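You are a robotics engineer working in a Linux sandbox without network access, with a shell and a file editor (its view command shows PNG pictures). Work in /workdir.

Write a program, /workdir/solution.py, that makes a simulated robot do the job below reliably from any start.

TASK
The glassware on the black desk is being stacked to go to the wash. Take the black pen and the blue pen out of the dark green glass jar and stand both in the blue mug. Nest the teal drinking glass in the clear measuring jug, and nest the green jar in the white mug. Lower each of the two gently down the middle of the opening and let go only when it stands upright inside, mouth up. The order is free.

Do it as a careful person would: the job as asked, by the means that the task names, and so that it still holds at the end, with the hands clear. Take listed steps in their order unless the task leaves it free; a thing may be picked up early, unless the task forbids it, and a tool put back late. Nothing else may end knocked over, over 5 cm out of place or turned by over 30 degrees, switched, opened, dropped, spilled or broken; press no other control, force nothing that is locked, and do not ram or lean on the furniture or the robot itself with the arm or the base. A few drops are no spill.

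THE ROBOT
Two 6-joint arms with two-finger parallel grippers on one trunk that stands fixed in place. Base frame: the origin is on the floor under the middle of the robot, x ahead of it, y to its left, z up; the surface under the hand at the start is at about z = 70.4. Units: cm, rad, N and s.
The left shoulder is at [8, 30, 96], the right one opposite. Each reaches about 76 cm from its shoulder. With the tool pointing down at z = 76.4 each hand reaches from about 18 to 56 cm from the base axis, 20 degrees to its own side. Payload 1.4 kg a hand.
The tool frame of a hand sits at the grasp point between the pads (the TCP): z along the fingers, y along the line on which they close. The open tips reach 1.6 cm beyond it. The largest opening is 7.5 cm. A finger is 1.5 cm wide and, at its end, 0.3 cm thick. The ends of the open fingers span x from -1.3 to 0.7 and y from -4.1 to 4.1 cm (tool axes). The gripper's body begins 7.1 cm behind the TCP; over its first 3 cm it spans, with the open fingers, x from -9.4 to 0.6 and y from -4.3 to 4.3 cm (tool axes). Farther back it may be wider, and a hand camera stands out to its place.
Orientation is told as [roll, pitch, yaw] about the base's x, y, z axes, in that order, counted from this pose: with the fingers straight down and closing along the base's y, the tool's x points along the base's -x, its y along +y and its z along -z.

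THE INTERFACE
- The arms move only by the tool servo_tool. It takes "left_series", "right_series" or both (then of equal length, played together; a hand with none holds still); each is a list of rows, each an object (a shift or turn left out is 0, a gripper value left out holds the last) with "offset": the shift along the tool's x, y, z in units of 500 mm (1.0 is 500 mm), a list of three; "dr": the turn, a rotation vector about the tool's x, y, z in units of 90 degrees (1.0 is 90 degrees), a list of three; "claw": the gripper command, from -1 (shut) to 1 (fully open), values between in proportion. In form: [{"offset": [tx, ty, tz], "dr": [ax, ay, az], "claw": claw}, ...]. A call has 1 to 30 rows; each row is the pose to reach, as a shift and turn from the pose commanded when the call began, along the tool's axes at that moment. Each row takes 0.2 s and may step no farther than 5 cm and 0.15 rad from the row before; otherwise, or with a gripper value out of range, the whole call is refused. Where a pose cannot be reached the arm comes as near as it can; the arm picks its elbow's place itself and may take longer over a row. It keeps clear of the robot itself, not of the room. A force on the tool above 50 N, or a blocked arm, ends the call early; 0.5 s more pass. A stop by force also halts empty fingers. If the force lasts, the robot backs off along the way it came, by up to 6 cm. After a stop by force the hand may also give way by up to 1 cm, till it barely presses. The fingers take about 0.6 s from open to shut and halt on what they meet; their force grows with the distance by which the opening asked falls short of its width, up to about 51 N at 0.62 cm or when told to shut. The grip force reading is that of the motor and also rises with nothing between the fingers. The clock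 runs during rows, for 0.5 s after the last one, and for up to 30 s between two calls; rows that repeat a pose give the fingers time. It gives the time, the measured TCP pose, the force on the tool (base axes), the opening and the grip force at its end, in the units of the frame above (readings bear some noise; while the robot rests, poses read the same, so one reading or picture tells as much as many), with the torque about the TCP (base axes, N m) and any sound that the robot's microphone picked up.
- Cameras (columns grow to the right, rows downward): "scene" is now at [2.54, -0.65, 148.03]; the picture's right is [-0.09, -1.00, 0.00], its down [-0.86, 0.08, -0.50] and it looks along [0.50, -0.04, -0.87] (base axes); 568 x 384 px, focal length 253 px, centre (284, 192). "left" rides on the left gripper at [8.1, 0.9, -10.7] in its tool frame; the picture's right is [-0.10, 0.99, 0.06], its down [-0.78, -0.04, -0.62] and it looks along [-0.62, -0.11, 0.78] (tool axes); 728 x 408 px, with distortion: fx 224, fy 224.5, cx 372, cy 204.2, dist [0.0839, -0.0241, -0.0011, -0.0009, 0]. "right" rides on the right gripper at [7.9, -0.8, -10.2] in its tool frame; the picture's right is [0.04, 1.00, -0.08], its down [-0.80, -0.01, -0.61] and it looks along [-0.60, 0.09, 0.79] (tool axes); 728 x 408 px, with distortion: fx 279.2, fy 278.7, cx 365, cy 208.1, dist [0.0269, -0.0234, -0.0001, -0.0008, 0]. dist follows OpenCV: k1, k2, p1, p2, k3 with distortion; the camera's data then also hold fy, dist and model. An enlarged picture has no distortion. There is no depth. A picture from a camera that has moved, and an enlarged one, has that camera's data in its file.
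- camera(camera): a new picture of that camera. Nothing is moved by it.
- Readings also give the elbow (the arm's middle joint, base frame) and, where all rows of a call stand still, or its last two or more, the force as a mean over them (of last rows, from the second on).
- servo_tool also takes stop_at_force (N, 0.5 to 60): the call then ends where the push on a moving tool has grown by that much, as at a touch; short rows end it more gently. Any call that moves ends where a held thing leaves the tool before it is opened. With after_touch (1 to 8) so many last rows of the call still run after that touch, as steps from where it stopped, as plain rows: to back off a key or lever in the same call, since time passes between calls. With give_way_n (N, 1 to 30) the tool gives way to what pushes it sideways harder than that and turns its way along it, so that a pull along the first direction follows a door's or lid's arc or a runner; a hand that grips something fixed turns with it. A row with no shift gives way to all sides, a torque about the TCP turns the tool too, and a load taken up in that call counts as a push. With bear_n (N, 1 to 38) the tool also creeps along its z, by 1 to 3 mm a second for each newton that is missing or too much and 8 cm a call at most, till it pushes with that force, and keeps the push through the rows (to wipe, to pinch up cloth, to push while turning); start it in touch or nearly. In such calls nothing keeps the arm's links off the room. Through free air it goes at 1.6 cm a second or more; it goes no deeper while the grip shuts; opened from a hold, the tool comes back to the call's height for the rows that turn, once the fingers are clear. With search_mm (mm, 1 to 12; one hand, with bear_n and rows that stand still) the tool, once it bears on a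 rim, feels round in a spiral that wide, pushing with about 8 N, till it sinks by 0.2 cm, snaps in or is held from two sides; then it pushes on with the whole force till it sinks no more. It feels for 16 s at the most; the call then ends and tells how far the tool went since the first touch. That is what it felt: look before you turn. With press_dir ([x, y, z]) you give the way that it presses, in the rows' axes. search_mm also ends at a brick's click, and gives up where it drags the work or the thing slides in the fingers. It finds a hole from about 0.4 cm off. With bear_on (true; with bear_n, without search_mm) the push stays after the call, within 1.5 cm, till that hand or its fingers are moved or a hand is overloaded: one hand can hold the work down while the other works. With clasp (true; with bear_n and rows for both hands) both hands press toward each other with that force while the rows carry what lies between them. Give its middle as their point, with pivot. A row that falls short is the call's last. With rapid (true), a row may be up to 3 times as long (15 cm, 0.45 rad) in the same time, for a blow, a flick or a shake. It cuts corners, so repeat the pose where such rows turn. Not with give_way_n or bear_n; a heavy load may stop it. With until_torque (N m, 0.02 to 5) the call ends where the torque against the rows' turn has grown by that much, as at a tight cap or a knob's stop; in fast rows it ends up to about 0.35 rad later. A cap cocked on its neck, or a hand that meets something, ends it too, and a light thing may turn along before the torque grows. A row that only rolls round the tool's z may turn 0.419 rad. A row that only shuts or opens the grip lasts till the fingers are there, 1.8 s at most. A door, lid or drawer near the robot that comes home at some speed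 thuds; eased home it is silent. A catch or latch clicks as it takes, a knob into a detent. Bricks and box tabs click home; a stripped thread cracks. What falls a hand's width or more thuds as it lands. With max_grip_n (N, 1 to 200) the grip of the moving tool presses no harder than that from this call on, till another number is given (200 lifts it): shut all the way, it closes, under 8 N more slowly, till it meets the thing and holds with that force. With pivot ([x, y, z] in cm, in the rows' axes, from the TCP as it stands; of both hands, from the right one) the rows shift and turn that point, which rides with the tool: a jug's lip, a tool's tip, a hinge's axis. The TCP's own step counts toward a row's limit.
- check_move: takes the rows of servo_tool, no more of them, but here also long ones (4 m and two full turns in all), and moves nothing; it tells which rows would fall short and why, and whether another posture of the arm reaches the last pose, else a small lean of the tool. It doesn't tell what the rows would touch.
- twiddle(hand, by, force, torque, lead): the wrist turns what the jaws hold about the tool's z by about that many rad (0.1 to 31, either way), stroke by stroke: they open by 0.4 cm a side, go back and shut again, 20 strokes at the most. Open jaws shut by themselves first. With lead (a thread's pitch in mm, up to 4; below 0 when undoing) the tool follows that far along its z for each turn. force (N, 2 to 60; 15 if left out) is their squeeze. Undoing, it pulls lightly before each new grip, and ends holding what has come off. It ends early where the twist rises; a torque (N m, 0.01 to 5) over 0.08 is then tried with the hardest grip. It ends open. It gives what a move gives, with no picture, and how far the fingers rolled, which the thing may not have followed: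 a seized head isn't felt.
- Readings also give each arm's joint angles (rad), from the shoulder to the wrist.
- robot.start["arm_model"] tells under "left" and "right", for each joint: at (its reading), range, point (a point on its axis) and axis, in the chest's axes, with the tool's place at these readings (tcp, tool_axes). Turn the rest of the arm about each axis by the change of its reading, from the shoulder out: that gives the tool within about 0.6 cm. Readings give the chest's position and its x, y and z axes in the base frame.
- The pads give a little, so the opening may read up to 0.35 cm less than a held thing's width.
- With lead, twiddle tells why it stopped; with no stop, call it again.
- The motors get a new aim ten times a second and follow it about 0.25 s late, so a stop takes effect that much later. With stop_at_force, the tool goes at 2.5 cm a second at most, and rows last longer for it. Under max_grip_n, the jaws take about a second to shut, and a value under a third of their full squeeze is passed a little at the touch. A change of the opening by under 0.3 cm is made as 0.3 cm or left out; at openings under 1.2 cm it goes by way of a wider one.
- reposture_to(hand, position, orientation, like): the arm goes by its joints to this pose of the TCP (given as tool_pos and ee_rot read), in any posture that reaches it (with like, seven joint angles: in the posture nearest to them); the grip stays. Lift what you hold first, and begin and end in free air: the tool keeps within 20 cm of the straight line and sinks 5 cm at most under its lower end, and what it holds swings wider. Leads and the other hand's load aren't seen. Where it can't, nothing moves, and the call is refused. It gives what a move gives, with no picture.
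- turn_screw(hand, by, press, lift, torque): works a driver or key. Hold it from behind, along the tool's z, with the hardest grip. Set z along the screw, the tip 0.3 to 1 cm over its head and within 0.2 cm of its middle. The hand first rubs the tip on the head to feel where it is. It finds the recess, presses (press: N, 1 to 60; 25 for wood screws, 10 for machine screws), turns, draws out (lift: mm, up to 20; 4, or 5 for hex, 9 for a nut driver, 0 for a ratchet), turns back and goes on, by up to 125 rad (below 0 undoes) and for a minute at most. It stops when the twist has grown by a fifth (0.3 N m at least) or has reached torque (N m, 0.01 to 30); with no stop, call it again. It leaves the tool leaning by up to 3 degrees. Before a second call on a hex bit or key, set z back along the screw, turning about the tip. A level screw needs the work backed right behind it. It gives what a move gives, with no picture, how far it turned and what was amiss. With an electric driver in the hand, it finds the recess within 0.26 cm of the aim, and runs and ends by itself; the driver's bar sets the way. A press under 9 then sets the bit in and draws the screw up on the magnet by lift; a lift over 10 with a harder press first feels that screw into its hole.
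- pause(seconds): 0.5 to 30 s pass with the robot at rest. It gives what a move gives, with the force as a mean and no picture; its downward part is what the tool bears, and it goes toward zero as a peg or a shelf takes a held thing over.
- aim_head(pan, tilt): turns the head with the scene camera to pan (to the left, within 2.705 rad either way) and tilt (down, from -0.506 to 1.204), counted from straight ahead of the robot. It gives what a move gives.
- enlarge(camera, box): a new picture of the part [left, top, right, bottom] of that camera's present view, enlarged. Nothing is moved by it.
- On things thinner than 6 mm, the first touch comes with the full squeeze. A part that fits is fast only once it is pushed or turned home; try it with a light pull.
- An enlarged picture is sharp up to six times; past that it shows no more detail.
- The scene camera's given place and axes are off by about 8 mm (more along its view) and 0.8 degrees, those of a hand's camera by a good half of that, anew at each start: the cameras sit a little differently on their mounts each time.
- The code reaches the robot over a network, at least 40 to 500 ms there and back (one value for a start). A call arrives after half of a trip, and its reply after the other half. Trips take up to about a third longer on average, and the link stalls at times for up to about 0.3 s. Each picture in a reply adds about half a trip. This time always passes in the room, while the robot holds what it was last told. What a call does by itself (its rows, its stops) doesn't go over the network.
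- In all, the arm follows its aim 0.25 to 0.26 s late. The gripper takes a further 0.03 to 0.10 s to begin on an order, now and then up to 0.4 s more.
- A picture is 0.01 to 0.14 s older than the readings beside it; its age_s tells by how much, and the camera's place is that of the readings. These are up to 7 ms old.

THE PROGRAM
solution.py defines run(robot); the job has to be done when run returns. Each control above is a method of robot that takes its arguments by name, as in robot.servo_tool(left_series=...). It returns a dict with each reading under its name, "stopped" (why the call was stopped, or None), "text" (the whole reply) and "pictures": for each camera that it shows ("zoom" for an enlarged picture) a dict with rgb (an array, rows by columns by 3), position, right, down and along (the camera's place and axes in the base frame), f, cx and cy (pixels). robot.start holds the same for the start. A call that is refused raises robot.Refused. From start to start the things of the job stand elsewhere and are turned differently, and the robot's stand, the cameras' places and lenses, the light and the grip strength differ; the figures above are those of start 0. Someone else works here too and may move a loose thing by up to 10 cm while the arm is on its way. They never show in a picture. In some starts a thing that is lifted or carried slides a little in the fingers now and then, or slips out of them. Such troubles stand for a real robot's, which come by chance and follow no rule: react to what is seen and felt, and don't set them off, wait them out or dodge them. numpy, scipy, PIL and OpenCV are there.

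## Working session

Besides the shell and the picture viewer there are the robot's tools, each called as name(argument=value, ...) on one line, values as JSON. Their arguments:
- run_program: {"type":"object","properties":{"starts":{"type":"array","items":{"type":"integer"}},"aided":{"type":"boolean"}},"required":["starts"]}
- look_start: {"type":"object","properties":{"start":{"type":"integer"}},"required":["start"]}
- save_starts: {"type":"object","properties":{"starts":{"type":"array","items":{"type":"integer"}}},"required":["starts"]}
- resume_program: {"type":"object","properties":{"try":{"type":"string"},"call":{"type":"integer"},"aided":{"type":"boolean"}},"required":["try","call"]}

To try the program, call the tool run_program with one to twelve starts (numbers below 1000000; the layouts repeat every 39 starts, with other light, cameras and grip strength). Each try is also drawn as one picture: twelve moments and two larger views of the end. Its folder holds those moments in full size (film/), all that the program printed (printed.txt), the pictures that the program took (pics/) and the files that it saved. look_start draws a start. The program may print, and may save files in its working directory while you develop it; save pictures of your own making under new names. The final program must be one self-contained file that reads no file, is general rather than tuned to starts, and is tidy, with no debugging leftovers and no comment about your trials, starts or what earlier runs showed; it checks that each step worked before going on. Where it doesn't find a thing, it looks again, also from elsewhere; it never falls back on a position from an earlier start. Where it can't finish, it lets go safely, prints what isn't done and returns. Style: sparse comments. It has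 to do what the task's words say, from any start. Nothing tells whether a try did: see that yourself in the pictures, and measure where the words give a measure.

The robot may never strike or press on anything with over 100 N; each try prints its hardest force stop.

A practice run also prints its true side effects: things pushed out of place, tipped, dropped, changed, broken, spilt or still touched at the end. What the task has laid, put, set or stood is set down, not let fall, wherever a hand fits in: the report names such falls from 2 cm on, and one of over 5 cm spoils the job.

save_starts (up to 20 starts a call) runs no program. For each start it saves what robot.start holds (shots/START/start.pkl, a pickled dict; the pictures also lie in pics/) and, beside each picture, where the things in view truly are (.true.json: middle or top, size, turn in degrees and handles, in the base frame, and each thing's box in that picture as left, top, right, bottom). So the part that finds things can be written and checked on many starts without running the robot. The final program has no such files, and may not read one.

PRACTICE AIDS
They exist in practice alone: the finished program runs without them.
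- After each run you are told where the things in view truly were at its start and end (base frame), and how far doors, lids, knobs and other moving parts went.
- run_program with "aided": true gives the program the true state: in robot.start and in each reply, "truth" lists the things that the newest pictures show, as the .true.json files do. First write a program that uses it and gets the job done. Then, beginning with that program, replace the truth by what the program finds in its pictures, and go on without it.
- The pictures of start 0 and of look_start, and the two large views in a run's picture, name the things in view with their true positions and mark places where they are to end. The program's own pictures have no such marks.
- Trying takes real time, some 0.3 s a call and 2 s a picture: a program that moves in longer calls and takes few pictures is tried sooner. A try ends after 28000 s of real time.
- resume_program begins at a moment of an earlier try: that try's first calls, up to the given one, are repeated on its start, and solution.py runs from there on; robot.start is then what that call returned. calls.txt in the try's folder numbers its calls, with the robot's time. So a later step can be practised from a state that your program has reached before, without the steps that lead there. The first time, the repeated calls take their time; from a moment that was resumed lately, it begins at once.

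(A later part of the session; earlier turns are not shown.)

```bash
cd /workdir && wc -l src/*.py && cat src/a_geometry.py src/d_plan.py
```

```text
  203 src/a_geometry.py
  160 src/b_pictures.py
  397 src/c_world.py
   98 src/d_plan.py
  251 src/e_rig.py
  263 src/g_job.py
 1372 total
"""Stack the glassware: pens into the blue mug, jar into the white mug, glass into the jug.

The outlines of the five vessels are fitted in every picture. One Kalman filter turns these fits
into the vessels' places and the errors of cameras and arms. Units: cm, rad, N. Poses are 4 x 4.
"""
from collections import namedtuple

import cv2
import numpy as np
from numpy.linalg import inv, norm
from scipy.spatial.transform import Rotation

SIDES = {'left': 1, 'right': -1}
UP = np.array([0.0, 0.0, 1.0])
TOOL_DOWN = np.diag([-1.0, 1.0, -1.0, 1.0])
FULL_OPENING = 7.5
UPPER_ARM, FOREARM, WRIST_LINK = 26.4, 25.23, 7.4

# Proportions, as fractions of the vessel's own height; then the range of that height.
Shape = namedtuple('Shape', 'mouth lip foot heel wall floor handle low high')
SHAPES = {
    'glass': Shape(0.279, 0.008, 0.239, 0.022, 0.025, 0.075, 0.0, 10.5, 16.0),
    'blue': Shape(0.419, 0.014, 0.395, 0.044, 0.046, 0.105, 0.82, 7.8, 11.8),
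    'jar': Shape(0.271, 0.015, 0.264, 0.019, 0.020, 0.075, 0.0, 9.8, 14.8),
    'white': Shape(0.421, 0.013, 0.402, 0.046, 0.046, 0.105, 0.82, 7.8, 11.8),
    'jug': Shape(0.407, 0.004, 0.321, 0.030, 0.020, 0.030, 0.70, 11.8, 17.8),
}
NAMES = {'glass': 'teal glass', 'blue': 'blue mug', 'jar': 'green jar', 'white': 'white mug',
         'jug': 'measuring jug'}
PENS = ('blue pen', 'black pen')
PEN_LENGTH, PEN_RADIUS = 1.25, 0.04  # in jar heights
SYNTH_DESK = 77.6  # the synthesizer's measures hold for this desk height and scale with it


class Setback(Exception):
    """A step did not work as planned."""


class Stopped(Setback):
    """A move ended early."""


# ---------------------------------------------------------------------------------- geometry

def vec(*parts):
    return np.stack(np.broadcast_arrays(*parts), -1).astype(float)


def unit(v):
    return v / (norm(v, axis=-1, keepdims=True) + 1e-12)


def grid(*axes):
    return [a.ravel() for a in np.meshgrid(*axes, indexing='ij')]


def pose(shift=(0, 0, 0), turn=(0, 0, 0)):
    shift, turn = np.broadcast_arrays(np.asarray(shift, float), np.asarray(turn, float))
    out = np.tile(np.eye(4), shift.shape[:-1] + (1, 1))
    out[..., :3, 3] = shift
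    out[..., :3, :3] = Rotation.from_rotvec(turn.reshape(-1, 3).copy()).as_matrix().reshape(
        turn.shape + (3,))
    return out


def turn_of(T):
    return Rotation.from_matrix(T[..., :3, :3].reshape(-1, 3, 3)).as_rotvec().reshape(
        T.shape[:-2] + (3,))


def moved(T, shift=(0, 0, 0), turn=(0, 0, 0)):
    """T shifted, and turned about its own origin, in base axes."""
    out = pose(shift, turn) @ T
    out[..., :3, 3] = T[..., :3, 3] + shift
    return out


def difference(start, end):
    return end[..., :3, 3] - start[..., :3, 3], turn_of(end @ inv(start))


def between(start, end, parts):
    shift, turn = difference(start, end)
    parts = np.asarray(parts)[:, None]
    return moved(start[..., None, :, :], shift[..., None, :] * parts, turn[..., None, :] * parts)


def apply(T, points):
    return np.asarray(points) @ np.swapaxes(T[..., :3, :3], -1, -2) + T[..., None, :3, 3]


def leaning(axis):
    """The smallest turn that takes the vertical to this axis."""
    return unit(np.cross(UP, axis)) * np.arccos(np.clip(axis[..., 2:], -1, 1))


def tool_pose(place, heading, pitch):
    return pose(place, vec(0, 0, heading)) @ pose(turn=vec(0, -np.asarray(pitch), 0)) @ TOOL_DOWN


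def bearing(v):
    return np.arctan2(v[..., 1], v[..., 0])


def level(angle):
    return vec(np.cos(angle), np.sin(angle), 0)


def along(ends, count):
    """Evenly spaced points on segments."""
    parts = (np.arange(count)[:, None] + 0.5) / count
    return ends[..., :1, :] * (1 - parts) + ends[..., 1:, :] * parts


def segment_gap(points, ends):
    way = ends[1] - ends[0]
    part = np.clip((points - ends[0]) @ way / (way @ way), 0, 1)
    return norm(points - ends[0] - part[..., None] * way, axis=-1)


# -------------------------------------------------------------------------------------- arms

def other(side):
    return 'left' if side == 'right' else 'right'


def shoulder(side):
    return np.array([6.0, 30.0 * SIDES[side], 96.0])


def posture(side, T):
    """Joint points, joint axes, and the room left before a joint or the reach runs out."""
    wrist = apply(T, [[-4.4, 0, -16.63]])[..., 0, :]
    swing = bearing(wrist - shoulder(side))
    out, across = level(swing), level(swing + np.pi / 2)

    def ray(angle):
        return out * np.sin(angle)[..., None] + UP * np.cos(angle)[..., None]

    x, y, z = (T[..., :3, i] for i in range(3))
    dip = np.arctan2((z * out).sum(-1), z[..., 2]) % (2 * np.pi)
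    root, knuckle = shoulder(side) + 2 * out, wrist - WRIST_LINK * ray(dip)
    span = norm(knuckle - root, axis=-1)
    bend = np.arccos(np.clip((span**2 - UPPER_ARM**2 - FOREARM**2) / (2 * UPPER_ARM * FOREARM),
                             -1, 1))
    lift = (np.arctan2(((knuckle - root) * out).sum(-1), (knuckle - root)[..., 2])
            - np.arctan2(FOREARM * np.sin(bend), UPPER_ARM + FOREARM * np.cos(bend)))
    top = ray(dip - np.pi / 2)
    yaw = np.arcsin(np.clip((z * across).sum(-1), -1, 1))
    roll = np.arctan2((y * top).sum(-1), -(x * top).sum(-1))
    room = np.min([(51.35 - span) / 6, 2.75 - bend, lift + 1.3, 1.8 - abs(swing),
                   1.52 - abs(dip - lift - bend - 0.24), 1.35 - abs(yaw), 2.0 - abs(roll),
                   (((wrist - root) * out).sum(-1) - 3) / 20], axis=0)
    points = np.stack([root - 2 * out, root, root + UPPER_ARM * ray(lift), knuckle,
                       wrist + 4 * top, wrist], -2)
    return points, np.stack([UP + 0 * out, across, across, across, top, z], -2), room


def finger_balls(opening):
    rows = [(0.3, 1.3, 0.3), (-0.6, 1.3, 0.3), (0.2, 0, 0.35), (-1.7, 0, 0.35), (0.1, -1.4, 0.45),
            (-1.4, -1.4, 0.45), (-3, -1.4, 0.45), (-0.2, -3, 0.8), (-2.2, -3, 0.8), (-4.3, -3, 0.8)]
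    return np.array([(x, s * (opening / 2 + r), z, r) for x, z, r in rows for s in (1, -1)])


def body_balls(side, T, opening):
    """Centres and radii of balls that cover the hand behind its fingers, and the arm."""
    wide = max(opening / 2 + 0.5, 2.1)
    hand = np.array([(x, y, -6.6, 2.3) for x in (-1.4, -4.4, -7.5) for y in (-wide, wide)]
                    + [(-4.4, 0, -10.5, 3.1), (-4.4, 0, -13.5, 3.1), (-8.5, 0, -9.3, 2.0),
                       (1, 0, -12.2, 1.4), (4, 0, -12.2, 1.6), (8.2, 0.9 * SIDES[side], -12.2, 2.3)])
    joints = posture(side, T)[0]
    links = [joints[..., [i], :] + (joints[..., [i + 1], :] - joints[..., [i], :]) * t
             for i in (1, 2) for t in (0, 0.2, 0.4, 0.6, 0.8)][2:]
    centres = np.concatenate([apply(T, hand[:, :3])] + links + [joints[..., 3:, :]], -2)
    return centres, np.r_[hand[:, 3], 4, 4, 5, 5.5, 5, 4, 3.5, 3.5, 4, 4, 3.5]


def finger_hulls(opening):
    corners = np.array([(0.5, 0, 1.6), (-0.9, 0, 1.6), (0.5, 0.3, 1.6), (0.5, 2.3, -4.6),
                        (0.5, 2.5, -7), (0.5, 0, -7), (-9, 0, -6.2), (-9, 2.5, -6.2)])
    rail = [(x, y, z) for x in (0.6, -9.4) for y in (-4.5, 4.5) for z in (-6.1, -13)]
    return [(corners + (0, opening / 2, 0)) * (1, s, 1) for s in (1, -1)] + [np.array(rail)]


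def finger_edges(side):
    """Points and directions along the edges of the open fingers that their camera sees."""
    chain = [(-4.43, 0.19, -2.5), (-0.79, 0.05, 1.6), (0.46, 0.05, 1.6), (0.46, 0.3, 1.6),
             (0.46, 0.79, -1.3), (0.46, 2.21, -4.6), (0.46, 2.47, -6)]
    lines = [(a, b, n, s) for s in (1, -1) for a, b, n in zip(chain, chain[1:], (10, 3, 1, 6, 8, 4))]
    lines.append(((0.46, 0, -6.25), (0.46, 2.47, -6.25), 8, -SIDES[side]))
    points, ways = [], []
    for a, b, n, s in lines:
        a, b = (np.array([a, b]) + (0, FULL_OPENING / 2, 0)) * (1, s, 1)
        points += [a + (b - a) * (i + 0.5) / n for i in range(n)]
        ways += [unit(b - a)] * n
    return np.array(points), np.array(ways)


def read_pose(reading, side):
    turn = Rotation.from_euler('xyz', reading[side + '_ee_rot']).as_rotvec()
    return pose(reading[side + '_tool_pos'], turn) @ TOOL_DOWN


# ---------------------------------------------------------------------------------- planning

IMPOSSIBLE = 200.0


def corner_gap(*outside):
    """Distance to a convex body, given how far outside each of its faces a point is."""
    outside = np.array(outside)
    return norm(outside.clip(0), axis=0) + outside.max(0).clip(max=0)


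class Planner:
    """Rates tool poses for one arm by reach and clearance, and finds ways between them."""

    def __init__(self, world, side, other_tool, opening, load=None):
        self.world, self.side, self.opening, self.load = world, side, opening, load
        self.other_arm = np.vstack([body_balls(other(side), other_tool, FULL_OPENING)[0][[6, 11, 15, 18, 20]],
                                    other_tool[:3, 3]])

    def gaps(self, centres, radii, spare=()):
        world, gaps = self.world, []
        x, y, z = np.moveaxis(centres, -1, 0)
        for kind in world.known:
            if kind in spare or kind in world.held:
                continue
            shape, foot, height = SHAPES[kind], world.foot(kind), world.height(kind)
            away, over = np.hypot(x - foot[0], y - foot[1]), z - foot[2]
            gaps.append(corner_gap(away - shape.mouth * height - (kind == 'jug'), over - height))
            if shape.handle:  # it may be on any side, so its ring is avoided but not forbidden
                gaps.append(np.maximum(corner_gap(away - shape.handle * height, over - 0.87 * height) + 1,
                                       radii + 0.2))
            if kind in world.homes.values():
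                gaps.append(corner_gap(away - shape.mouth * height - 1, over - 1.33 * world.height('jar')))
        gaps.append(corner_gap(x - 15, abs(y) - 40, z - 90.5))
        if world.synth is not None:
            size = world.desk / SYNTH_DESK
            x, y, z = np.moveaxis(apply(inv(world.synth), centres), -1, 0) / size
            gaps += [size * gap for gap in (
                corner_gap(-8.5 - x, -3.6 - y, z - 14), corner_gap(14 - x, -3.6 - y),
                corner_gap(5 - x, -3.6 - y, 0.77 * (z - 14) - 0.64 * (x - 5)),
                world.depth / size - x, corner_gap(-x, y + 88, z - 30))]
        return (np.min(gaps, 0) - radii).min(-1)

    def cost(self, tools, spare=()):
        """The fingers and the load may come as near as they like to the spared vessels."""
        told = self.world.told_tool(self.side, tools, 1)
        room = np.minimum(posture(self.side, tools)[2], posture(self.side, told)[2])
        cost = 12 * (1 - room / 0.2).clip(0)**2 + IMPOSSIBLE * (room < 0)
        centres, radii = body_balls(self.side, tools, self.opening)
        gap = np.min([self.gaps(centres, radii), (centres[..., 2] - radii).min(-1) - self.world.desk - 4,
                      norm(centres[..., ::2, None, :] - self.other_arm, axis=-1).min((-1, -2)) - 10], 0)
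        ends = finger_balls(self.opening)
        ends = ends if self.load is None else np.vstack([ends, self.load])
        gap = np.minimum(gap, self.gaps(apply(tools, ends[:, :3]), ends[:, 3], spare))
        return cost + 20 * (1 - gap / 3.5).clip(0)**2 + IMPOSSIBLE * (gap < 0)

    def route(self, start, goal, spare=()):
        """Two poses on the way and the goal. The spared vessels count only away from the ends."""
        ends, parts, rng = np.array([start, goal]), np.arange(1, 8) / 7, self.world.rng
        inward = unit((shoulder(self.side) - ends[:, :3, 3]) * (1, 1, 0))
        aside = np.cross(UP, inward)
        floor = self.cost(ends, spare)
        # Each via pose: part of the way toward the other end, up, inward, aside, pitch.
        centre, spread = np.array([[0.15, 4, 2, 0, 0.05]] * 2), np.array([0.2, 6, 6, 5, 0.15])
        for shrink in (1, 0.5, 0.25):
            tries = centre + shrink * spread * rng.normal(size=(90, 2, 5))
            tries[0], tries[1] = centre, (0.33, 0, 0, 0, 0)
            vias = [moved(between(ends[i], ends[1 - i], t[:, 0].clip(0, 0.5)),
                          t[:, [1]].clip(0) * UP + t[:, [2]] * inward[i] + t[:, [3]] * aside[i],
                          t[:, [4]] * aside[i]) for i, t in enumerate(tries.swapaxes(0, 1))]
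            legs = list(zip([start + 0 * vias[0]] + vias, vias + [goal + 0 * vias[0]]))
            path = np.concatenate([between(a, b, parts) for a, b in legs], 1)
            near = norm(path[:, :, None, :3, 3] - ends[:, :3, 3], axis=-1) < 2.5
            cost = (self.cost(path) - (near * floor).max(-1)).clip(0)
            if spare:
                cost[near.any(-1)] = (self.cost(path[near.any(-1)], spare) - floor.max()).clip(0)
            total = cost.mean(1) + 0.5 * cost.max(1) + sum(
                0.1 * norm(shift, axis=-1) + 1.5 * norm(turn, axis=-1)
                for shift, turn in (difference(a, b) for a, b in legs))
            best = total.argmin()
            centre = tries[best]
        if cost[best].max() > IMPOSSIBLE:
            raise Setback('no clear way for the %s arm' % self.side)
        return [vias[0][best], vias[1][best], goal]

    def viewpoint(self, target, distance, heading, pitch):
        """A pose near this heading and pitch from which the hand's camera sees target."""
        turns, pitches, ranges = grid(np.arange(-1.2, 1.21, 0.15), np.arange(0, 1.3, 0.15),
                                      distance * np.array([1, 1.2, 1.5, 2, 2.6]))
        tools = tool_pose(target, heading + turns, pitches) @ pose(
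            vec(0.37 * ranges - 8.2, 0, 10.5 - 0.93 * ranges))
        cost = (2 * self.cost(tools) + 8 * abs(turns) + 5 * abs(pitches - pitch)
                + 8 * ranges / distance)
        if cost.min() > IMPOSSIBLE:
            raise Setback('no viewpoint for the %s hand' % self.side)
        return tools[cost.argmin()]
```

```bash
cd /workdir && cat src/e_rig.py src/g_job.py
```

```text
# ---------------------------------------------------------------------------- moving, looking

def rest_pose(side, swing):
    swing = swing * SIDES[side]
    return tool_pose(shoulder(side) + 21 * level(swing) + 10 * UP, swing, 0.4)


def watch_pose(side, target, swing=0.1, turn=0.0):
    """A pose near the shoulder from which the hand's camera sees target."""
    swings, turns, pitches, ranges = grid(np.arange(-0.8, 1.01, 0.1), np.arange(-0.5, 0.51, 0.1),
                                          np.arange(0.2, 1.11, 0.1), (21, 25))
    places = shoulder(side) + ranges[:, None] * level(swings * SIDES[side]) + 10 * UP
    ways = target - places
    tools = tool_pose(places, bearing(ways) + turns, pitches)
    aims = np.arctan2(norm(ways[:, :2], axis=1) + 13, 4 - ways[:, 2]) - 0.4
    cost = (abs(swings - swing) + 2 * (turns - turn)**2 + 4 * (pitches - aims)**2 + 0.03 * ranges
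            + 100 * (0.14 - posture(side, tools)[2]).clip(0))
    return tools[cost.argmin()]


class Rig:
    """Moves the tools to true poses and takes pictures for the world model."""

    def __init__(self, robot):
        self.robot, self.reading, self.world = robot, robot.start, World()
        self.lenses = robot.start['pictures']
        self.command = self.tools
        self.asked = {side: FULL_OPENING for side in SIDES}
        self.loads = {side: None for side in SIDES}
        first = {name: View(name, picture, self.reading) for name, picture in self.lenses.items()}
        self.brackets = {side: inv(self.tools[side]) @ first[side].told for side in SIDES}
        self.head = first['scene']

    @property
    def tools(self):
        return {side: read_pose(self.reading, side) for side in SIDES}

    def tool(self, side):
        return self.world.true_tool(side, read_pose(self.reading, side))

    def opening(self, side):
        return self.reading[side + '_grip_width']

    def planner(self, side, opening=None):
        return Planner(self.world, side, self.tool(other(side)),
                       self.opening(side) if opening is None else opening, self.loads[side])

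    def send(self, side, commands, **options):
        for first in range(0, len(commands), 30):
            chunk = commands[first:first + 30]
            steps = inv(self.command[side]) @ chunk
            rows = [{'offset': (step[:3, 3] / 50).tolist(), 'dr': (turn / (np.pi / 2)).tolist(),
                     'claw': float(2 * self.asked[side] / FULL_OPENING - 1)}
                    for step, turn in zip(steps, turn_of(steps))]
            self.reading = self.robot.servo_tool(**{side + '_series': rows}, **options)
            self.command[side] = chunk[-1]
            shift, turn = difference(self.tools[side], chunk[-1])
            astray = norm(shift) > 3 or norm(turn) > 0.12
            if self.reading['stopped'] or astray or 'out of reach' in self.reading['text']:
                log('resync', shift, turn, self.reading['text'].count('out of reach'))
                self.command[side] = self.tools[side]
            if self.reading['stopped'] or astray:
                raise Stopped(self.reading['stopped'] or 'the %s arm fell short' % side)

    def follow(self, side, goals, pace=2.5, **options):
        """Go through true poses, easing in and out; pace is the longest step of a row."""
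        knots = [self.command[side]] + [self.world.told_tool(side, goal) for goal in goals]
        lengths = [max(norm(shift) / pace, norm(turn) / 0.045 / pace, 1e-6)
                   for shift, turn in map(difference, knots, knots[1:])]
        marks = np.r_[0, np.cumsum(lengths)]
        count = int(marks[-1]) + 4
        speeds = np.minimum(np.minimum(np.arange(count) + 1, count - np.arange(count)), 4)
        places = np.interp(np.cumsum(speeds) / speeds.sum() * marks[-1], marks, np.arange(len(marks)))
        legs = np.minimum(places.astype(int), len(goals) - 1)
        self.send(side, np.array([between(knots[i], knots[i + 1], [place - i])[0]
                                  for i, place in zip(legs, places)]), **options)

    def nudge(self, side, goal, gain=1.0, pace=0.6, **options):
        """Move the command by what the tool lacks to goal, so that sag and friction cancel."""
        shift, turn = difference(self.tool(side), goal)
        count = int(max(norm(shift) / pace, norm(turn) / 0.04)) + 1
        start = self.command[side]
        self.send(side, between(start, moved(start, gain * shift, gain * turn),
                                np.arange(1, count + 1) / count), **options)

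    def settle(self, side, goal, within=0.1):
        for _ in range(5):
            shift, turn = difference(self.tool(side), goal)
            if norm(shift) < within and norm(turn) < 0.08 * within:
                break
            if norm(difference(self.tools[side], self.command[side])[0]) > 2.5:
                raise Stopped('the %s hand is held back' % side)
            self.nudge(side, goal, 0.85)

    def travel(self, side, goal, spare=()):
        way = self.planner(side, max(self.opening(side), self.asked[side])).route(
            self.tool(side), goal, spare)
        self.follow(side, way, 3.0 if self.loads[side] is None else 2.0)

    def grip(self, side, opening, **options):
        self.asked[side] = min(opening, FULL_OPENING)
        self.send(side, np.array([self.command[side]] * 4), **options)

    def descend(self, side, goal, step=1.5):
        """Go down in short steps; return how far above goal something stopped the tool."""
        start = self.tool(side)
        count = int(norm(difference(start, goal)[0]) / step) + 1
        for stage in between(start, goal, np.arange(1, count + 1) / count):
            self.nudge(side, stage, pace=0.4)
            log('descend', difference(stage, self.tool(side))[0], difference(self.command[side], self.tools[side])[0], self.reading[side + '_wrist_force'])
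            if self.tool(side)[2, 3] - stage[2, 3] > 0.8:
                break
        return self.tool(side)[2, 3] - goal[2, 3]

    def watch(self, target, sides=SIDES):
        for side in sorted(sides, key=lambda s: -norm(self.tool(s)[:2, 3] - shoulder(s)[:2])):
            goal = watch_pose(side, target)
            shift, turn = difference(self.tool(side), goal)
            if norm(shift) > 3 or norm(turn) > 0.25:
                self.travel(side, goal)

    def aim(self, pan, tilt):
        self.reading = self.robot.aim_head(pan=float(pan), tilt=float(min(tilt, 1.2)))
        self.head = View('scene', self.robot.camera(camera='scene')['pictures']['scene'], self.reading)
        self.world.place(self.head)
        return self.head

    def look(self, camera, around=None, margin=0.0):
        """A new view; given points, enlarged to them and margin (cm) around them."""
        lens = self.lenses[camera]
        size = np.array(lens['rgb'].shape[1::-1], float)
        low, high = 0 * size, size
        if around is not None:
            eye = (self.world.camera(self.head, self.world.state) if camera == 'scene' else
                   self.tool(camera) @ pose(-self.world.mounts[camera]) @ self.brackets[camera])
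            local = apply(inv(eye), np.reshape(around, (-1, 3)))
            rays = np.vstack([(local[:, :2] + s * margin) / local[:, 2:].clip(1) for s in (1, -1)])
            rays *= 1 + lens.get('dist', [0])[0] * (rays**2).sum(1, keepdims=True).clip(0, 1)
            pixels = np.clip(lens['f'] * rays + (lens['cx'], lens['cy']), 0, size)
            half = size * np.clip((np.ptp(pixels, axis=0) / size).max(), 1 / 5.5, 1) / 2
            middle = np.clip((pixels.min(0) + pixels.max(0)) / 2, half, size - half)
            low, high = middle - half, middle + half
        reply = self.robot.enlarge(camera=camera, box=np.r_[low, high].round().tolist())
        view = View(camera, reply['pictures']['zoom'], self.reading)
        self.world.place(view)
        return view

    def search(self, view, kind):
        """Look for a vessel anywhere on the desk in a view that is still current."""
        world = self.world
        world.place(view)
        for x, y, height in world.candidates(view, kind)[:3]:
            near = view if view.camera != 'scene' else self.look(
                'scene', (x, y, world.desk + height / 2), 0.6 * height + 3)
            if world.adopt(near, kind, (x, y, height)):
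                return True
        return False

    def face_work(self):
        way = np.mean([self.world.middle(kind) for kind in self.world.known], 0) - self.head.eye
        return self.aim(bearing(way) + 0.1, np.arctan2(-way[2], norm(way[:2])) - 0.05)

    def glance(self, side, target):
        """Hand views toward target from poses close to the robot."""
        views = []
        for swing, turn in ((0.4, 0), (0, 0.4), (-0.3, -0.4), (-0.7, 0.1)):
            self.travel(side, watch_pose(side, target, swing, turn * SIDES[side]))
            views.append(self.look(side))
        self.travel(side, watch_pose(side, target))
        self.world.fit_mount(side, views)
        return views

    def survey(self):
        """Find the vessels and the synthesizer, and calibrate both hands on the vessels."""
        world, views = self.world, []

        def search_all(view):
            for kind in SHAPES:
                if kind not in world.known and (world.known or kind not in ('white', 'jug')):
                    self.search(view, kind)
            views.append(view)

        for side in SIDES:
            x, y, z = self.tool(side)[:3, 3]
            self.follow(side, [tool_pose((x, y, max(z, 101)), 0, 0.4), rest_pose(side, 0.1)], 3.0)
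        for swing in (1.1, -0.7, 0.4):
            for side in SIDES:
                self.follow(side, [rest_pose(side, swing / 2), rest_pose(side, swing)], 3.0)
            for pan in (0, 0.8, -0.8):
                if len(world.known) < len(SHAPES):
                    search_all(self.aim(pan, 0.95))
            middle = np.array([50, 0, world.desk])
            if world.known:
                search_all(self.face_work())
                middle = np.mean([world.foot(kind) for kind in world.known], 0)
            for side in sorted(SIDES, key=lambda s: norm(middle - shoulder(s))):
                taken = self.glance(side, middle)
                for view in taken:
                    world.observe(view)
                for view in taken:
                    search_all(view)
            for view in views:
                world.place(view)
            if len(world.known) == len(SHAPES) and world.fit_synth(views):
                return
        raise Setback('could not find: ' + ', '.join(
            [NAMES[kind] for kind in SHAPES if kind not in world.known] or ['the synthesizer']))

    def inspect(self, kinds, slack=0.15, also=()):
        """Look closely at these vessels with every camera; return the views and those not seen."""
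        world, points = self.world, list(also)
        for kind in kinds:
            world.jiggle(kind, slack)
            top = 1.5 if kind in world.homes.values() else 1
            points += list(apply(world.frame(kind, self.tools), [[0, 0, 0], [0, 0, top]]))
        margin = max(SHAPES[kind].mouth * world.height(kind) for kind in kinds) + 1.5
        views = [self.look(camera, points, margin) for camera in ('scene', *SIDES)]
        state, cov, missing = world.state.copy(), world.cov.copy(), []
        for view in views:
            world.observe(view)
        for kind in kinds:
            shares, counts = np.transpose([view.matches.get(kind, (0, 0)) for view in views])
            if shares @ counts < max(0.48 * counts.sum(), 14):
                missing.append(kind)
        if missing:
            world.state, world.cov = state, cov
        for view in views:
            world.place(view)
        return views, missing

    def refind(self, kind):
        """Search for a vessel that is no longer where it was."""
        world = self.world
        for swing in (None, 0.1, 0.8, -0.5):
            for side in SIDES:
                if swing is not None and self.loads[side] is None:
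                    self.travel(side, watch_pose(side, world.foot(kind), swing))
            for camera in ('scene', *SIDES):
                if self.search(self.look(camera), kind) and not self.inspect([kind])[1]:
                    return
        raise Setback('lost sight of the ' + NAMES[kind])

    def locate(self, kind):
        """Close views of a standing vessel, wherever it is now."""
        views, missing = self.inspect([kind])
        if missing:
            self.refind(kind)
            views = self.inspect([kind])[0]
        return views


# --------------------------------------------------------------------------------------- job

WALL_OPENING, PEN_OPENING = 4.0, 2.5
PEN_GRIP = np.array([-0.15, 0, 0.85])  # where a pen crosses the fingers, in the tool's frame


def wall_grips(kind, height, pitches, walls):
    """Tool poses, in the vessel's frame, that pinch its left or right wall at the rim."""
    shape = SHAPES[kind]
    outer, inner = shape.mouth * height, (shape.mouth - shape.wall) * height
    depths = np.arange(2.5, 0.2, -0.05)[:, None]
    backs = depths * np.tan(pitches)
    fronts = 1.3 * np.cos(pitches) + ((depths - 1.3 * np.sin(pitches)) * np.tan(0.75 - pitches)).clip(0)
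    deepest = (backs + fronts < 1.45 * inner).argmax(0), np.arange(len(pitches))
    back, front, depth = backs[deepest], fronts[deepest], depths[deepest[0], 0]
    middle = (outer + np.sqrt(inner**2 - (back + front)**2 / 4)) / 2
    return (pose(vec(0, walls * middle, height), vec(-walls * (shape.mouth - shape.foot), 0, 0))
            @ tool_pose(vec((back - front) / 2, 0, -depth), 0, pitches) @ pose((-0.5, 0, -1.6)))


def vessel_balls(kind, frame):
    """Balls that cover a vessel, given its scaled pose."""
    radius = SHAPES[kind].mouth * norm(frame[:3, 2])
    return np.c_[apply(frame, vec(0, 0, [0.15, 0.5, 0.85])), np.full(3, radius)]


def pen_clearance(tools, opening, pens, radius):
    """Cost of the fingers coming near these pens."""
    balls = finger_balls(opening)
    gaps = [(segment_gap(apply(tools, balls[:, :3]), pen) - balls[:, 3]).min(-1) - radius for pen in pens]
    return sum(25 * (1 - gap / 0.7).clip(0)**2 for gap in gaps)


class Job:
    def __init__(self, robot):
        self.rig = Rig(robot)
        self.world = self.rig.world

    def best_heading(self, planner, foot, grips, rise, spare):
        """For each grip on a vessel that stands at foot, the best tool pose and its cost."""
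        turns = np.arange(-1.32, 1.33, 0.11)
        tools = pose(foot, vec(0, 0, bearing(foot - shoulder(planner.side)) + turns))[:, None] @ grips
        cost = (planner.cost(tools, spare) + planner.cost(moved(tools, rise * UP), spare)
                + 3 * turns[:, None]**2)
        return tools[cost.argmin(0), np.arange(len(grips))], cost.min(0)

    def pick_vessel(self, kind, target):
        rig, world, options = self.rig, self.world, []
        pitches, walls = grid(np.arange(0.1, 1.41, 0.05), (1, -1))
        grips = wall_grips(kind, world.height(kind), pitches, walls)
        for side in SIDES:
            planner = rig.planner(side, WALL_OPENING)
            tools, cost = self.best_heading(planner, world.foot(kind), grips, 4.5, [kind])
            cost += 25 * (pitches - 0.4)**2 + self.best_heading(
                planner, world.seat(target), grips, world.height(target) + 2, [kind, target])[1]
            options.append((cost.min(), side, tools[cost.argmin()]))
            log('plan', kind, side, cost.min().round(1), pitches[cost.argmin()].round(2), walls[cost.argmin()])
        cost, side, tool = min(options, key=lambda option: option[0])
        if cost > IMPOSSIBLE:
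            raise Setback('the %s is out of reach' % NAMES[kind])
        foot = world.foot(kind)
        rig.asked[side] = WALL_OPENING
        rig.travel(side, moved(tool, 4.5 * UP), [kind])
        rig.settle(side, moved(tool, 4.5 * UP), 0.3)
        if rig.inspect([kind], 0.3)[1] or norm(world.foot(kind) - foot) > 1.5:
            raise Setback('the %s has been moved' % NAMES[kind])
        tool = moved(tool, world.foot(kind) - foot)
        rig.settle(side, moved(tool, 3.5 * UP), 0.15)
        if rig.descend(side, tool) > 0.7:
            raise Setback('the fingers met the rim of the ' + NAMES[kind])
        rig.settle(side, tool)
        rig.grip(side, 0, max_grip_n=200)
        rig.grip(side, 0)
        if not 0.08 < rig.opening(side) < 1.5:
            raise Setback('the fingers missed the ' + NAMES[kind])
        world.take(kind, side, rig.tool(side))
        rig.loads[side] = vessel_balls(kind, inv(rig.tool(side)) @ world.frame(kind, rig.tools))
        rig.nudge(side, moved(tool, 3.5 * UP))
        if rig.inspect([kind], 0.3)[1]:
            raise Setback('the %s did not come along' % NAMES[kind])
        return side

    def lower_vessel(self, side, kind, target):
        rig, world = self.rig, self.world

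        def upright_at(rise):
            """The tool pose that holds the vessel upright, this far over the target's floor."""
            tool, vessel = rig.tool(side), world.vessel(kind, rig.tools)
            log('held', vessel[:3, 3] - world.seat(target), np.degrees(leaning(vessel[:3, 2])), world.state[world.at[kind]], rig.opening(side))
            return (pose(world.seat(target) + rise * UP)
                    @ inv(pose(vessel[:3, 3], leaning(vessel[:3, 2]))) @ tool)

        depth = (world.mouth(target) - world.seat(target))[2]
        tool = upright_at(0)
        grip = inv(pose(world.seat(target), (0, 0, bearing(tool[:3, 1]) - np.pi / 2))) @ tool
        tools, _ = self.best_heading(rig.planner(side), world.seat(target), grip[None], depth + 3, [target])
        rig.travel(side, moved(tools[0], (depth + 3) * UP), [target])
        rig.watch(world.mouth(target), [other(side)])
        for rise, slack in ((depth + 2, 0.3), (depth + 0.8, 0.1), (1.0, 0.05)):
            if rig.inspect([kind, target], slack)[1]:
                raise Setback('lost sight of the %s or the %s' % (NAMES[kind], NAMES[target]))
            rig.settle(side, upright_at(max(rise, depth + 0.8)))
        rig.descend(side, upright_at(1.0))
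        rig.inspect([kind, target], 0.1)
        rig.descend(side, upright_at(-0.25), 0.5)
        upright_at(0)
        foot = world.vessel(kind, rig.tools)[:3, 3]
        rig.grip(side, rig.opening(side) + 1.1)
        rig.loads[side] = None
        world.leave(kind, vec(foot[0], foot[1], world.seat(target)[2]))
        tool = rig.tool(side)
        for rise in (1.5, 3, 6.5):
            rig.nudge(side, moved(tool, rise * UP))

    def nest(self, kind, target):
        rig, world = self.rig, self.world
        rig.watch((world.middle(kind) + world.middle(target)) / 2)
        rig.locate(target)
        rig.locate(kind)
        self.lower_vessel(self.pick_vessel(kind, target), kind, target)
        rig.watch(world.middle(target))
        if rig.inspect([kind, target])[1]:
            raise Setback('the %s is not in the %s' % (NAMES[kind], NAMES[target]))

    def find_pens(self, views, kind):
        world = self.world
        for name in PENS:
            if world.homes[name] == kind:
                world.pens.pop(name, None)
        for name in PENS:
            if world.homes[name] == kind:
                world.pens[name], merit = world.standing_pen(views, name, kind)

    def mates(self, name, kind):
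        world = self.world
        return [ends for mate, ends in world.pens.items() if mate != name and world.homes[mate] == kind]

    def pen_grasp(self, side, name):
        """The best tool poses to take a standing pen and to end its pull, after their cost."""
        world, planner = self.world, self.rig.planner(side, PEN_OPENING)
        kind, (foot, top) = world.homes[name], world.pens[name]
        axis, mouth = unit(top - foot), world.mouth(kind)
        turns, pitches, downs, tips = grid(np.arange(-1.2, 1.21, 0.12), np.arange(0.2, 1.5, 0.08),
                                           (1.1, 1.5, 1.9), (0, 0.13, 0.26))
        headings = bearing(top - shoulder(side)) + turns
        tools = (pose(top - downs[:, None] * axis, leaning(axis)) @ tool_pose((0, 0, 0), headings, pitches)
                 @ pose(-PEN_GRIP))
        crossing = foot + axis * (mouth[2] - foot[2]) / axis[2]
        outs = pose((crossing + mouth) / 2 + 2 * UP, tips[:, None] * level(headings - np.pi / 2)) @ pose(-foot) @ tools
        balls = finger_balls(PEN_OPENING)
        centres = apply(tools, balls[:, :3]) - mouth
        rim = (np.hypot(norm(centres[..., :2], axis=-1) - world.bores(kind)[1], centres[..., 2].clip(0))
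               - balls[:, 3]).min(-1)
        cost = (planner.cost(tools, [kind]) + planner.cost(outs, [kind]) + 3 * turns**2 + 20 * tips
                + 10 * (pitches - 0.5)**2 - 10 * downs + 25 * (1 - rim / 0.8).clip(0)**2
                + sum(pen_clearance(tools, opening, self.mates(name, kind), world.pen_size()[1])
                      for opening in (0.5, PEN_OPENING)))
        best = cost.argmin()
        log('plan', name, side, cost[best].round(1), np.array([turns[best], pitches[best], downs[best], tips[best], rim[best]]))
        return cost[best], tools[best], outs[best]

    def pick_pen(self, names):
        rig, world = self.rig, self.world
        (cost, tool, out), side, name = min(
            ((self.pen_grasp(side, name), side, name) for side in SIDES for name in names),
            key=lambda option: option[0][0])
        if cost > IMPOSSIBLE - 20:
            raise Setback('the %s is out of reach' % name)
        kind, planned = world.homes[name], world.pens[name]
        lift = 4.5 * unit(planned[1] - planned[0])
        rig.asked[side] = PEN_OPENING
        rig.travel(side, moved(tool, lift), [kind])
        rig.settle(side, moved(tool, lift), 0.3)
        views, missing = rig.inspect([kind], 0.3)
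        if missing:
            raise Setback('the %s has been moved' % NAMES[kind])
        self.find_pens(views, kind)
        shift = world.pens[name][1] - planned[1]
        if norm(shift) > 1:
            raise Setback('the %s has moved' % name)
        tool, out = moved(tool, shift), moved(out, shift)
        rig.settle(side, moved(tool, lift))
        if rig.descend(side, tool) > 0.7:
            raise Setback('the fingers met something over the ' + name)
        rig.settle(side, tool)
        rig.grip(side, 0, max_grip_n=25)
        rig.grip(side, 0)
        if not 0.35 < rig.opening(side) < 1.45:
            raise Setback('the fingers missed the ' + name)
        grip = apply(inv(rig.tool(side)), world.pens.pop(name)) * (1, 0, 1)
        world.homes[name] = side
        rig.loads[side] = np.c_[apply(np.eye(4), along(grip, 8)), np.ones(8)]
        for stage in between(tool, out, (0.2, 0.45, 0.7, 1)):
            rig.nudge(side, stage, pace=1.0)
        return side, name, grip

    def pen_stand(self, side, name, grip):
        """The best tool pose that stands the held pen in the mug, leaning toward its rim."""
        world, planner = self.world, self.rig.planner(side, PEN_OPENING)
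        seat, (length, radius) = world.seat('blue'), world.pen_size()
        depth = world.mouth('blue')[2] - seat[2]
        turns, ways, outs = grid(np.arange(-1.2, 1.21, 0.12), np.arange(16) * np.pi / 8, (1.1, 0.3))
        lean = np.arctan2(world.bores('blue')[1] - radius - 0.4 - outs, depth)
        down = grip[0] - grip[1]
        tools = (pose(seat + outs[:, None] * level(ways), lean[:, None] * level(ways + np.pi / 2))
                 @ tool_pose((0, 0, 0), bearing(seat - shoulder(side)) + turns, np.arctan2(down[0], down[2]))
                 @ pose(-grip[0]))
        mates = self.mates(name, 'blue')
        cost = (planner.cost(tools, ['blue']) + planner.cost(moved(tools, (depth + 3) * UP), ['blue'])
                + 3 * turns**2 - 6 * outs + pen_clearance(tools, PEN_OPENING, mates, radius))
        for mate in mates:
            swept = np.concatenate([apply(tools, along(grip, 12)) + rise * UP for rise in (0, 4, 8, 12)], 1)
            cost += 40 * (1 - segment_gap(swept, mate).min(1) / 2.5).clip(0)**2
        log('stand', cost.min().round(1), turns[cost.argmin()].round(2), ways[cost.argmin()].round(2), outs[cost.argmin()])
        return tools[cost.argmin()]

    def stand_pen(self, side, name, grip):
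        rig, world = self.rig, self.world
        rise = world.mouth('blue') - world.seat('blue') + 3 * UP
        rig.travel(side, moved(self.pen_stand(side, name, grip), rise + 5 * bool(self.mates(name, 'blue')) * UP), ['blue'])
        rig.watch(world.mouth('blue'), [other(side)])
        views, missing = rig.inspect(['blue'], 0.3, apply(rig.tool(side), grip))
        if missing:
            raise Setback('the blue mug has been moved')
        self.find_pens(views, 'blue')
        ends, merit = world.held_pen(views, name, rig.tool(side), grip)
        log('held pen', merit, (apply(inv(rig.tool(side)), ends) - grip).ravel(), rig.opening(side))
        tool = self.pen_stand(side, name, grip)
        rig.settle(side, moved(tool, rise), 0.2)
        rig.descend(side, moved(tool, -0.1 * UP), 2.5)
        rig.grip(side, PEN_OPENING)
        rig.loads[side], world.homes[name] = None, 'blue'
        rig.nudge(side, moved(rig.tool(side), 5 * tool[:3, :3] @ unit(grip[1] - grip[0])))
        rig.watch(world.mouth('blue'))
        self.find_pens(rig.locate('blue'), 'blue')

    def move_pens(self):
        rig, world = self.rig, self.world
        while 'jar' in world.homes.values():
            rig.watch(world.mouth('jar'))
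            self.find_pens(rig.locate('jar'), 'jar')
            self.stand_pen(*self.pick_pen([name for name in PENS if world.homes[name] == 'jar']))

    def attempt(self, step, *things):
        for _ in range(3):
            try:
                return step(*things)
            except Setback as trouble:
                print(trouble)
                if any(load is not None for load in self.rig.loads.values()):
                    raise
                for side in SIDES:
                    if self.rig.asked[side] == 0:
                        self.rig.grip(side, self.rig.opening(side) + 1.5)
                        self.rig.nudge(side, moved(self.rig.tool(side), 5 * UP))


def run(robot):
    job = Job(robot)
    job.rig.survey()
    job.attempt(job.nest, 'glass', 'jug')
    job.attempt(job.move_pens)
    job.attempt(job.nest, 'jar', 'white')
```

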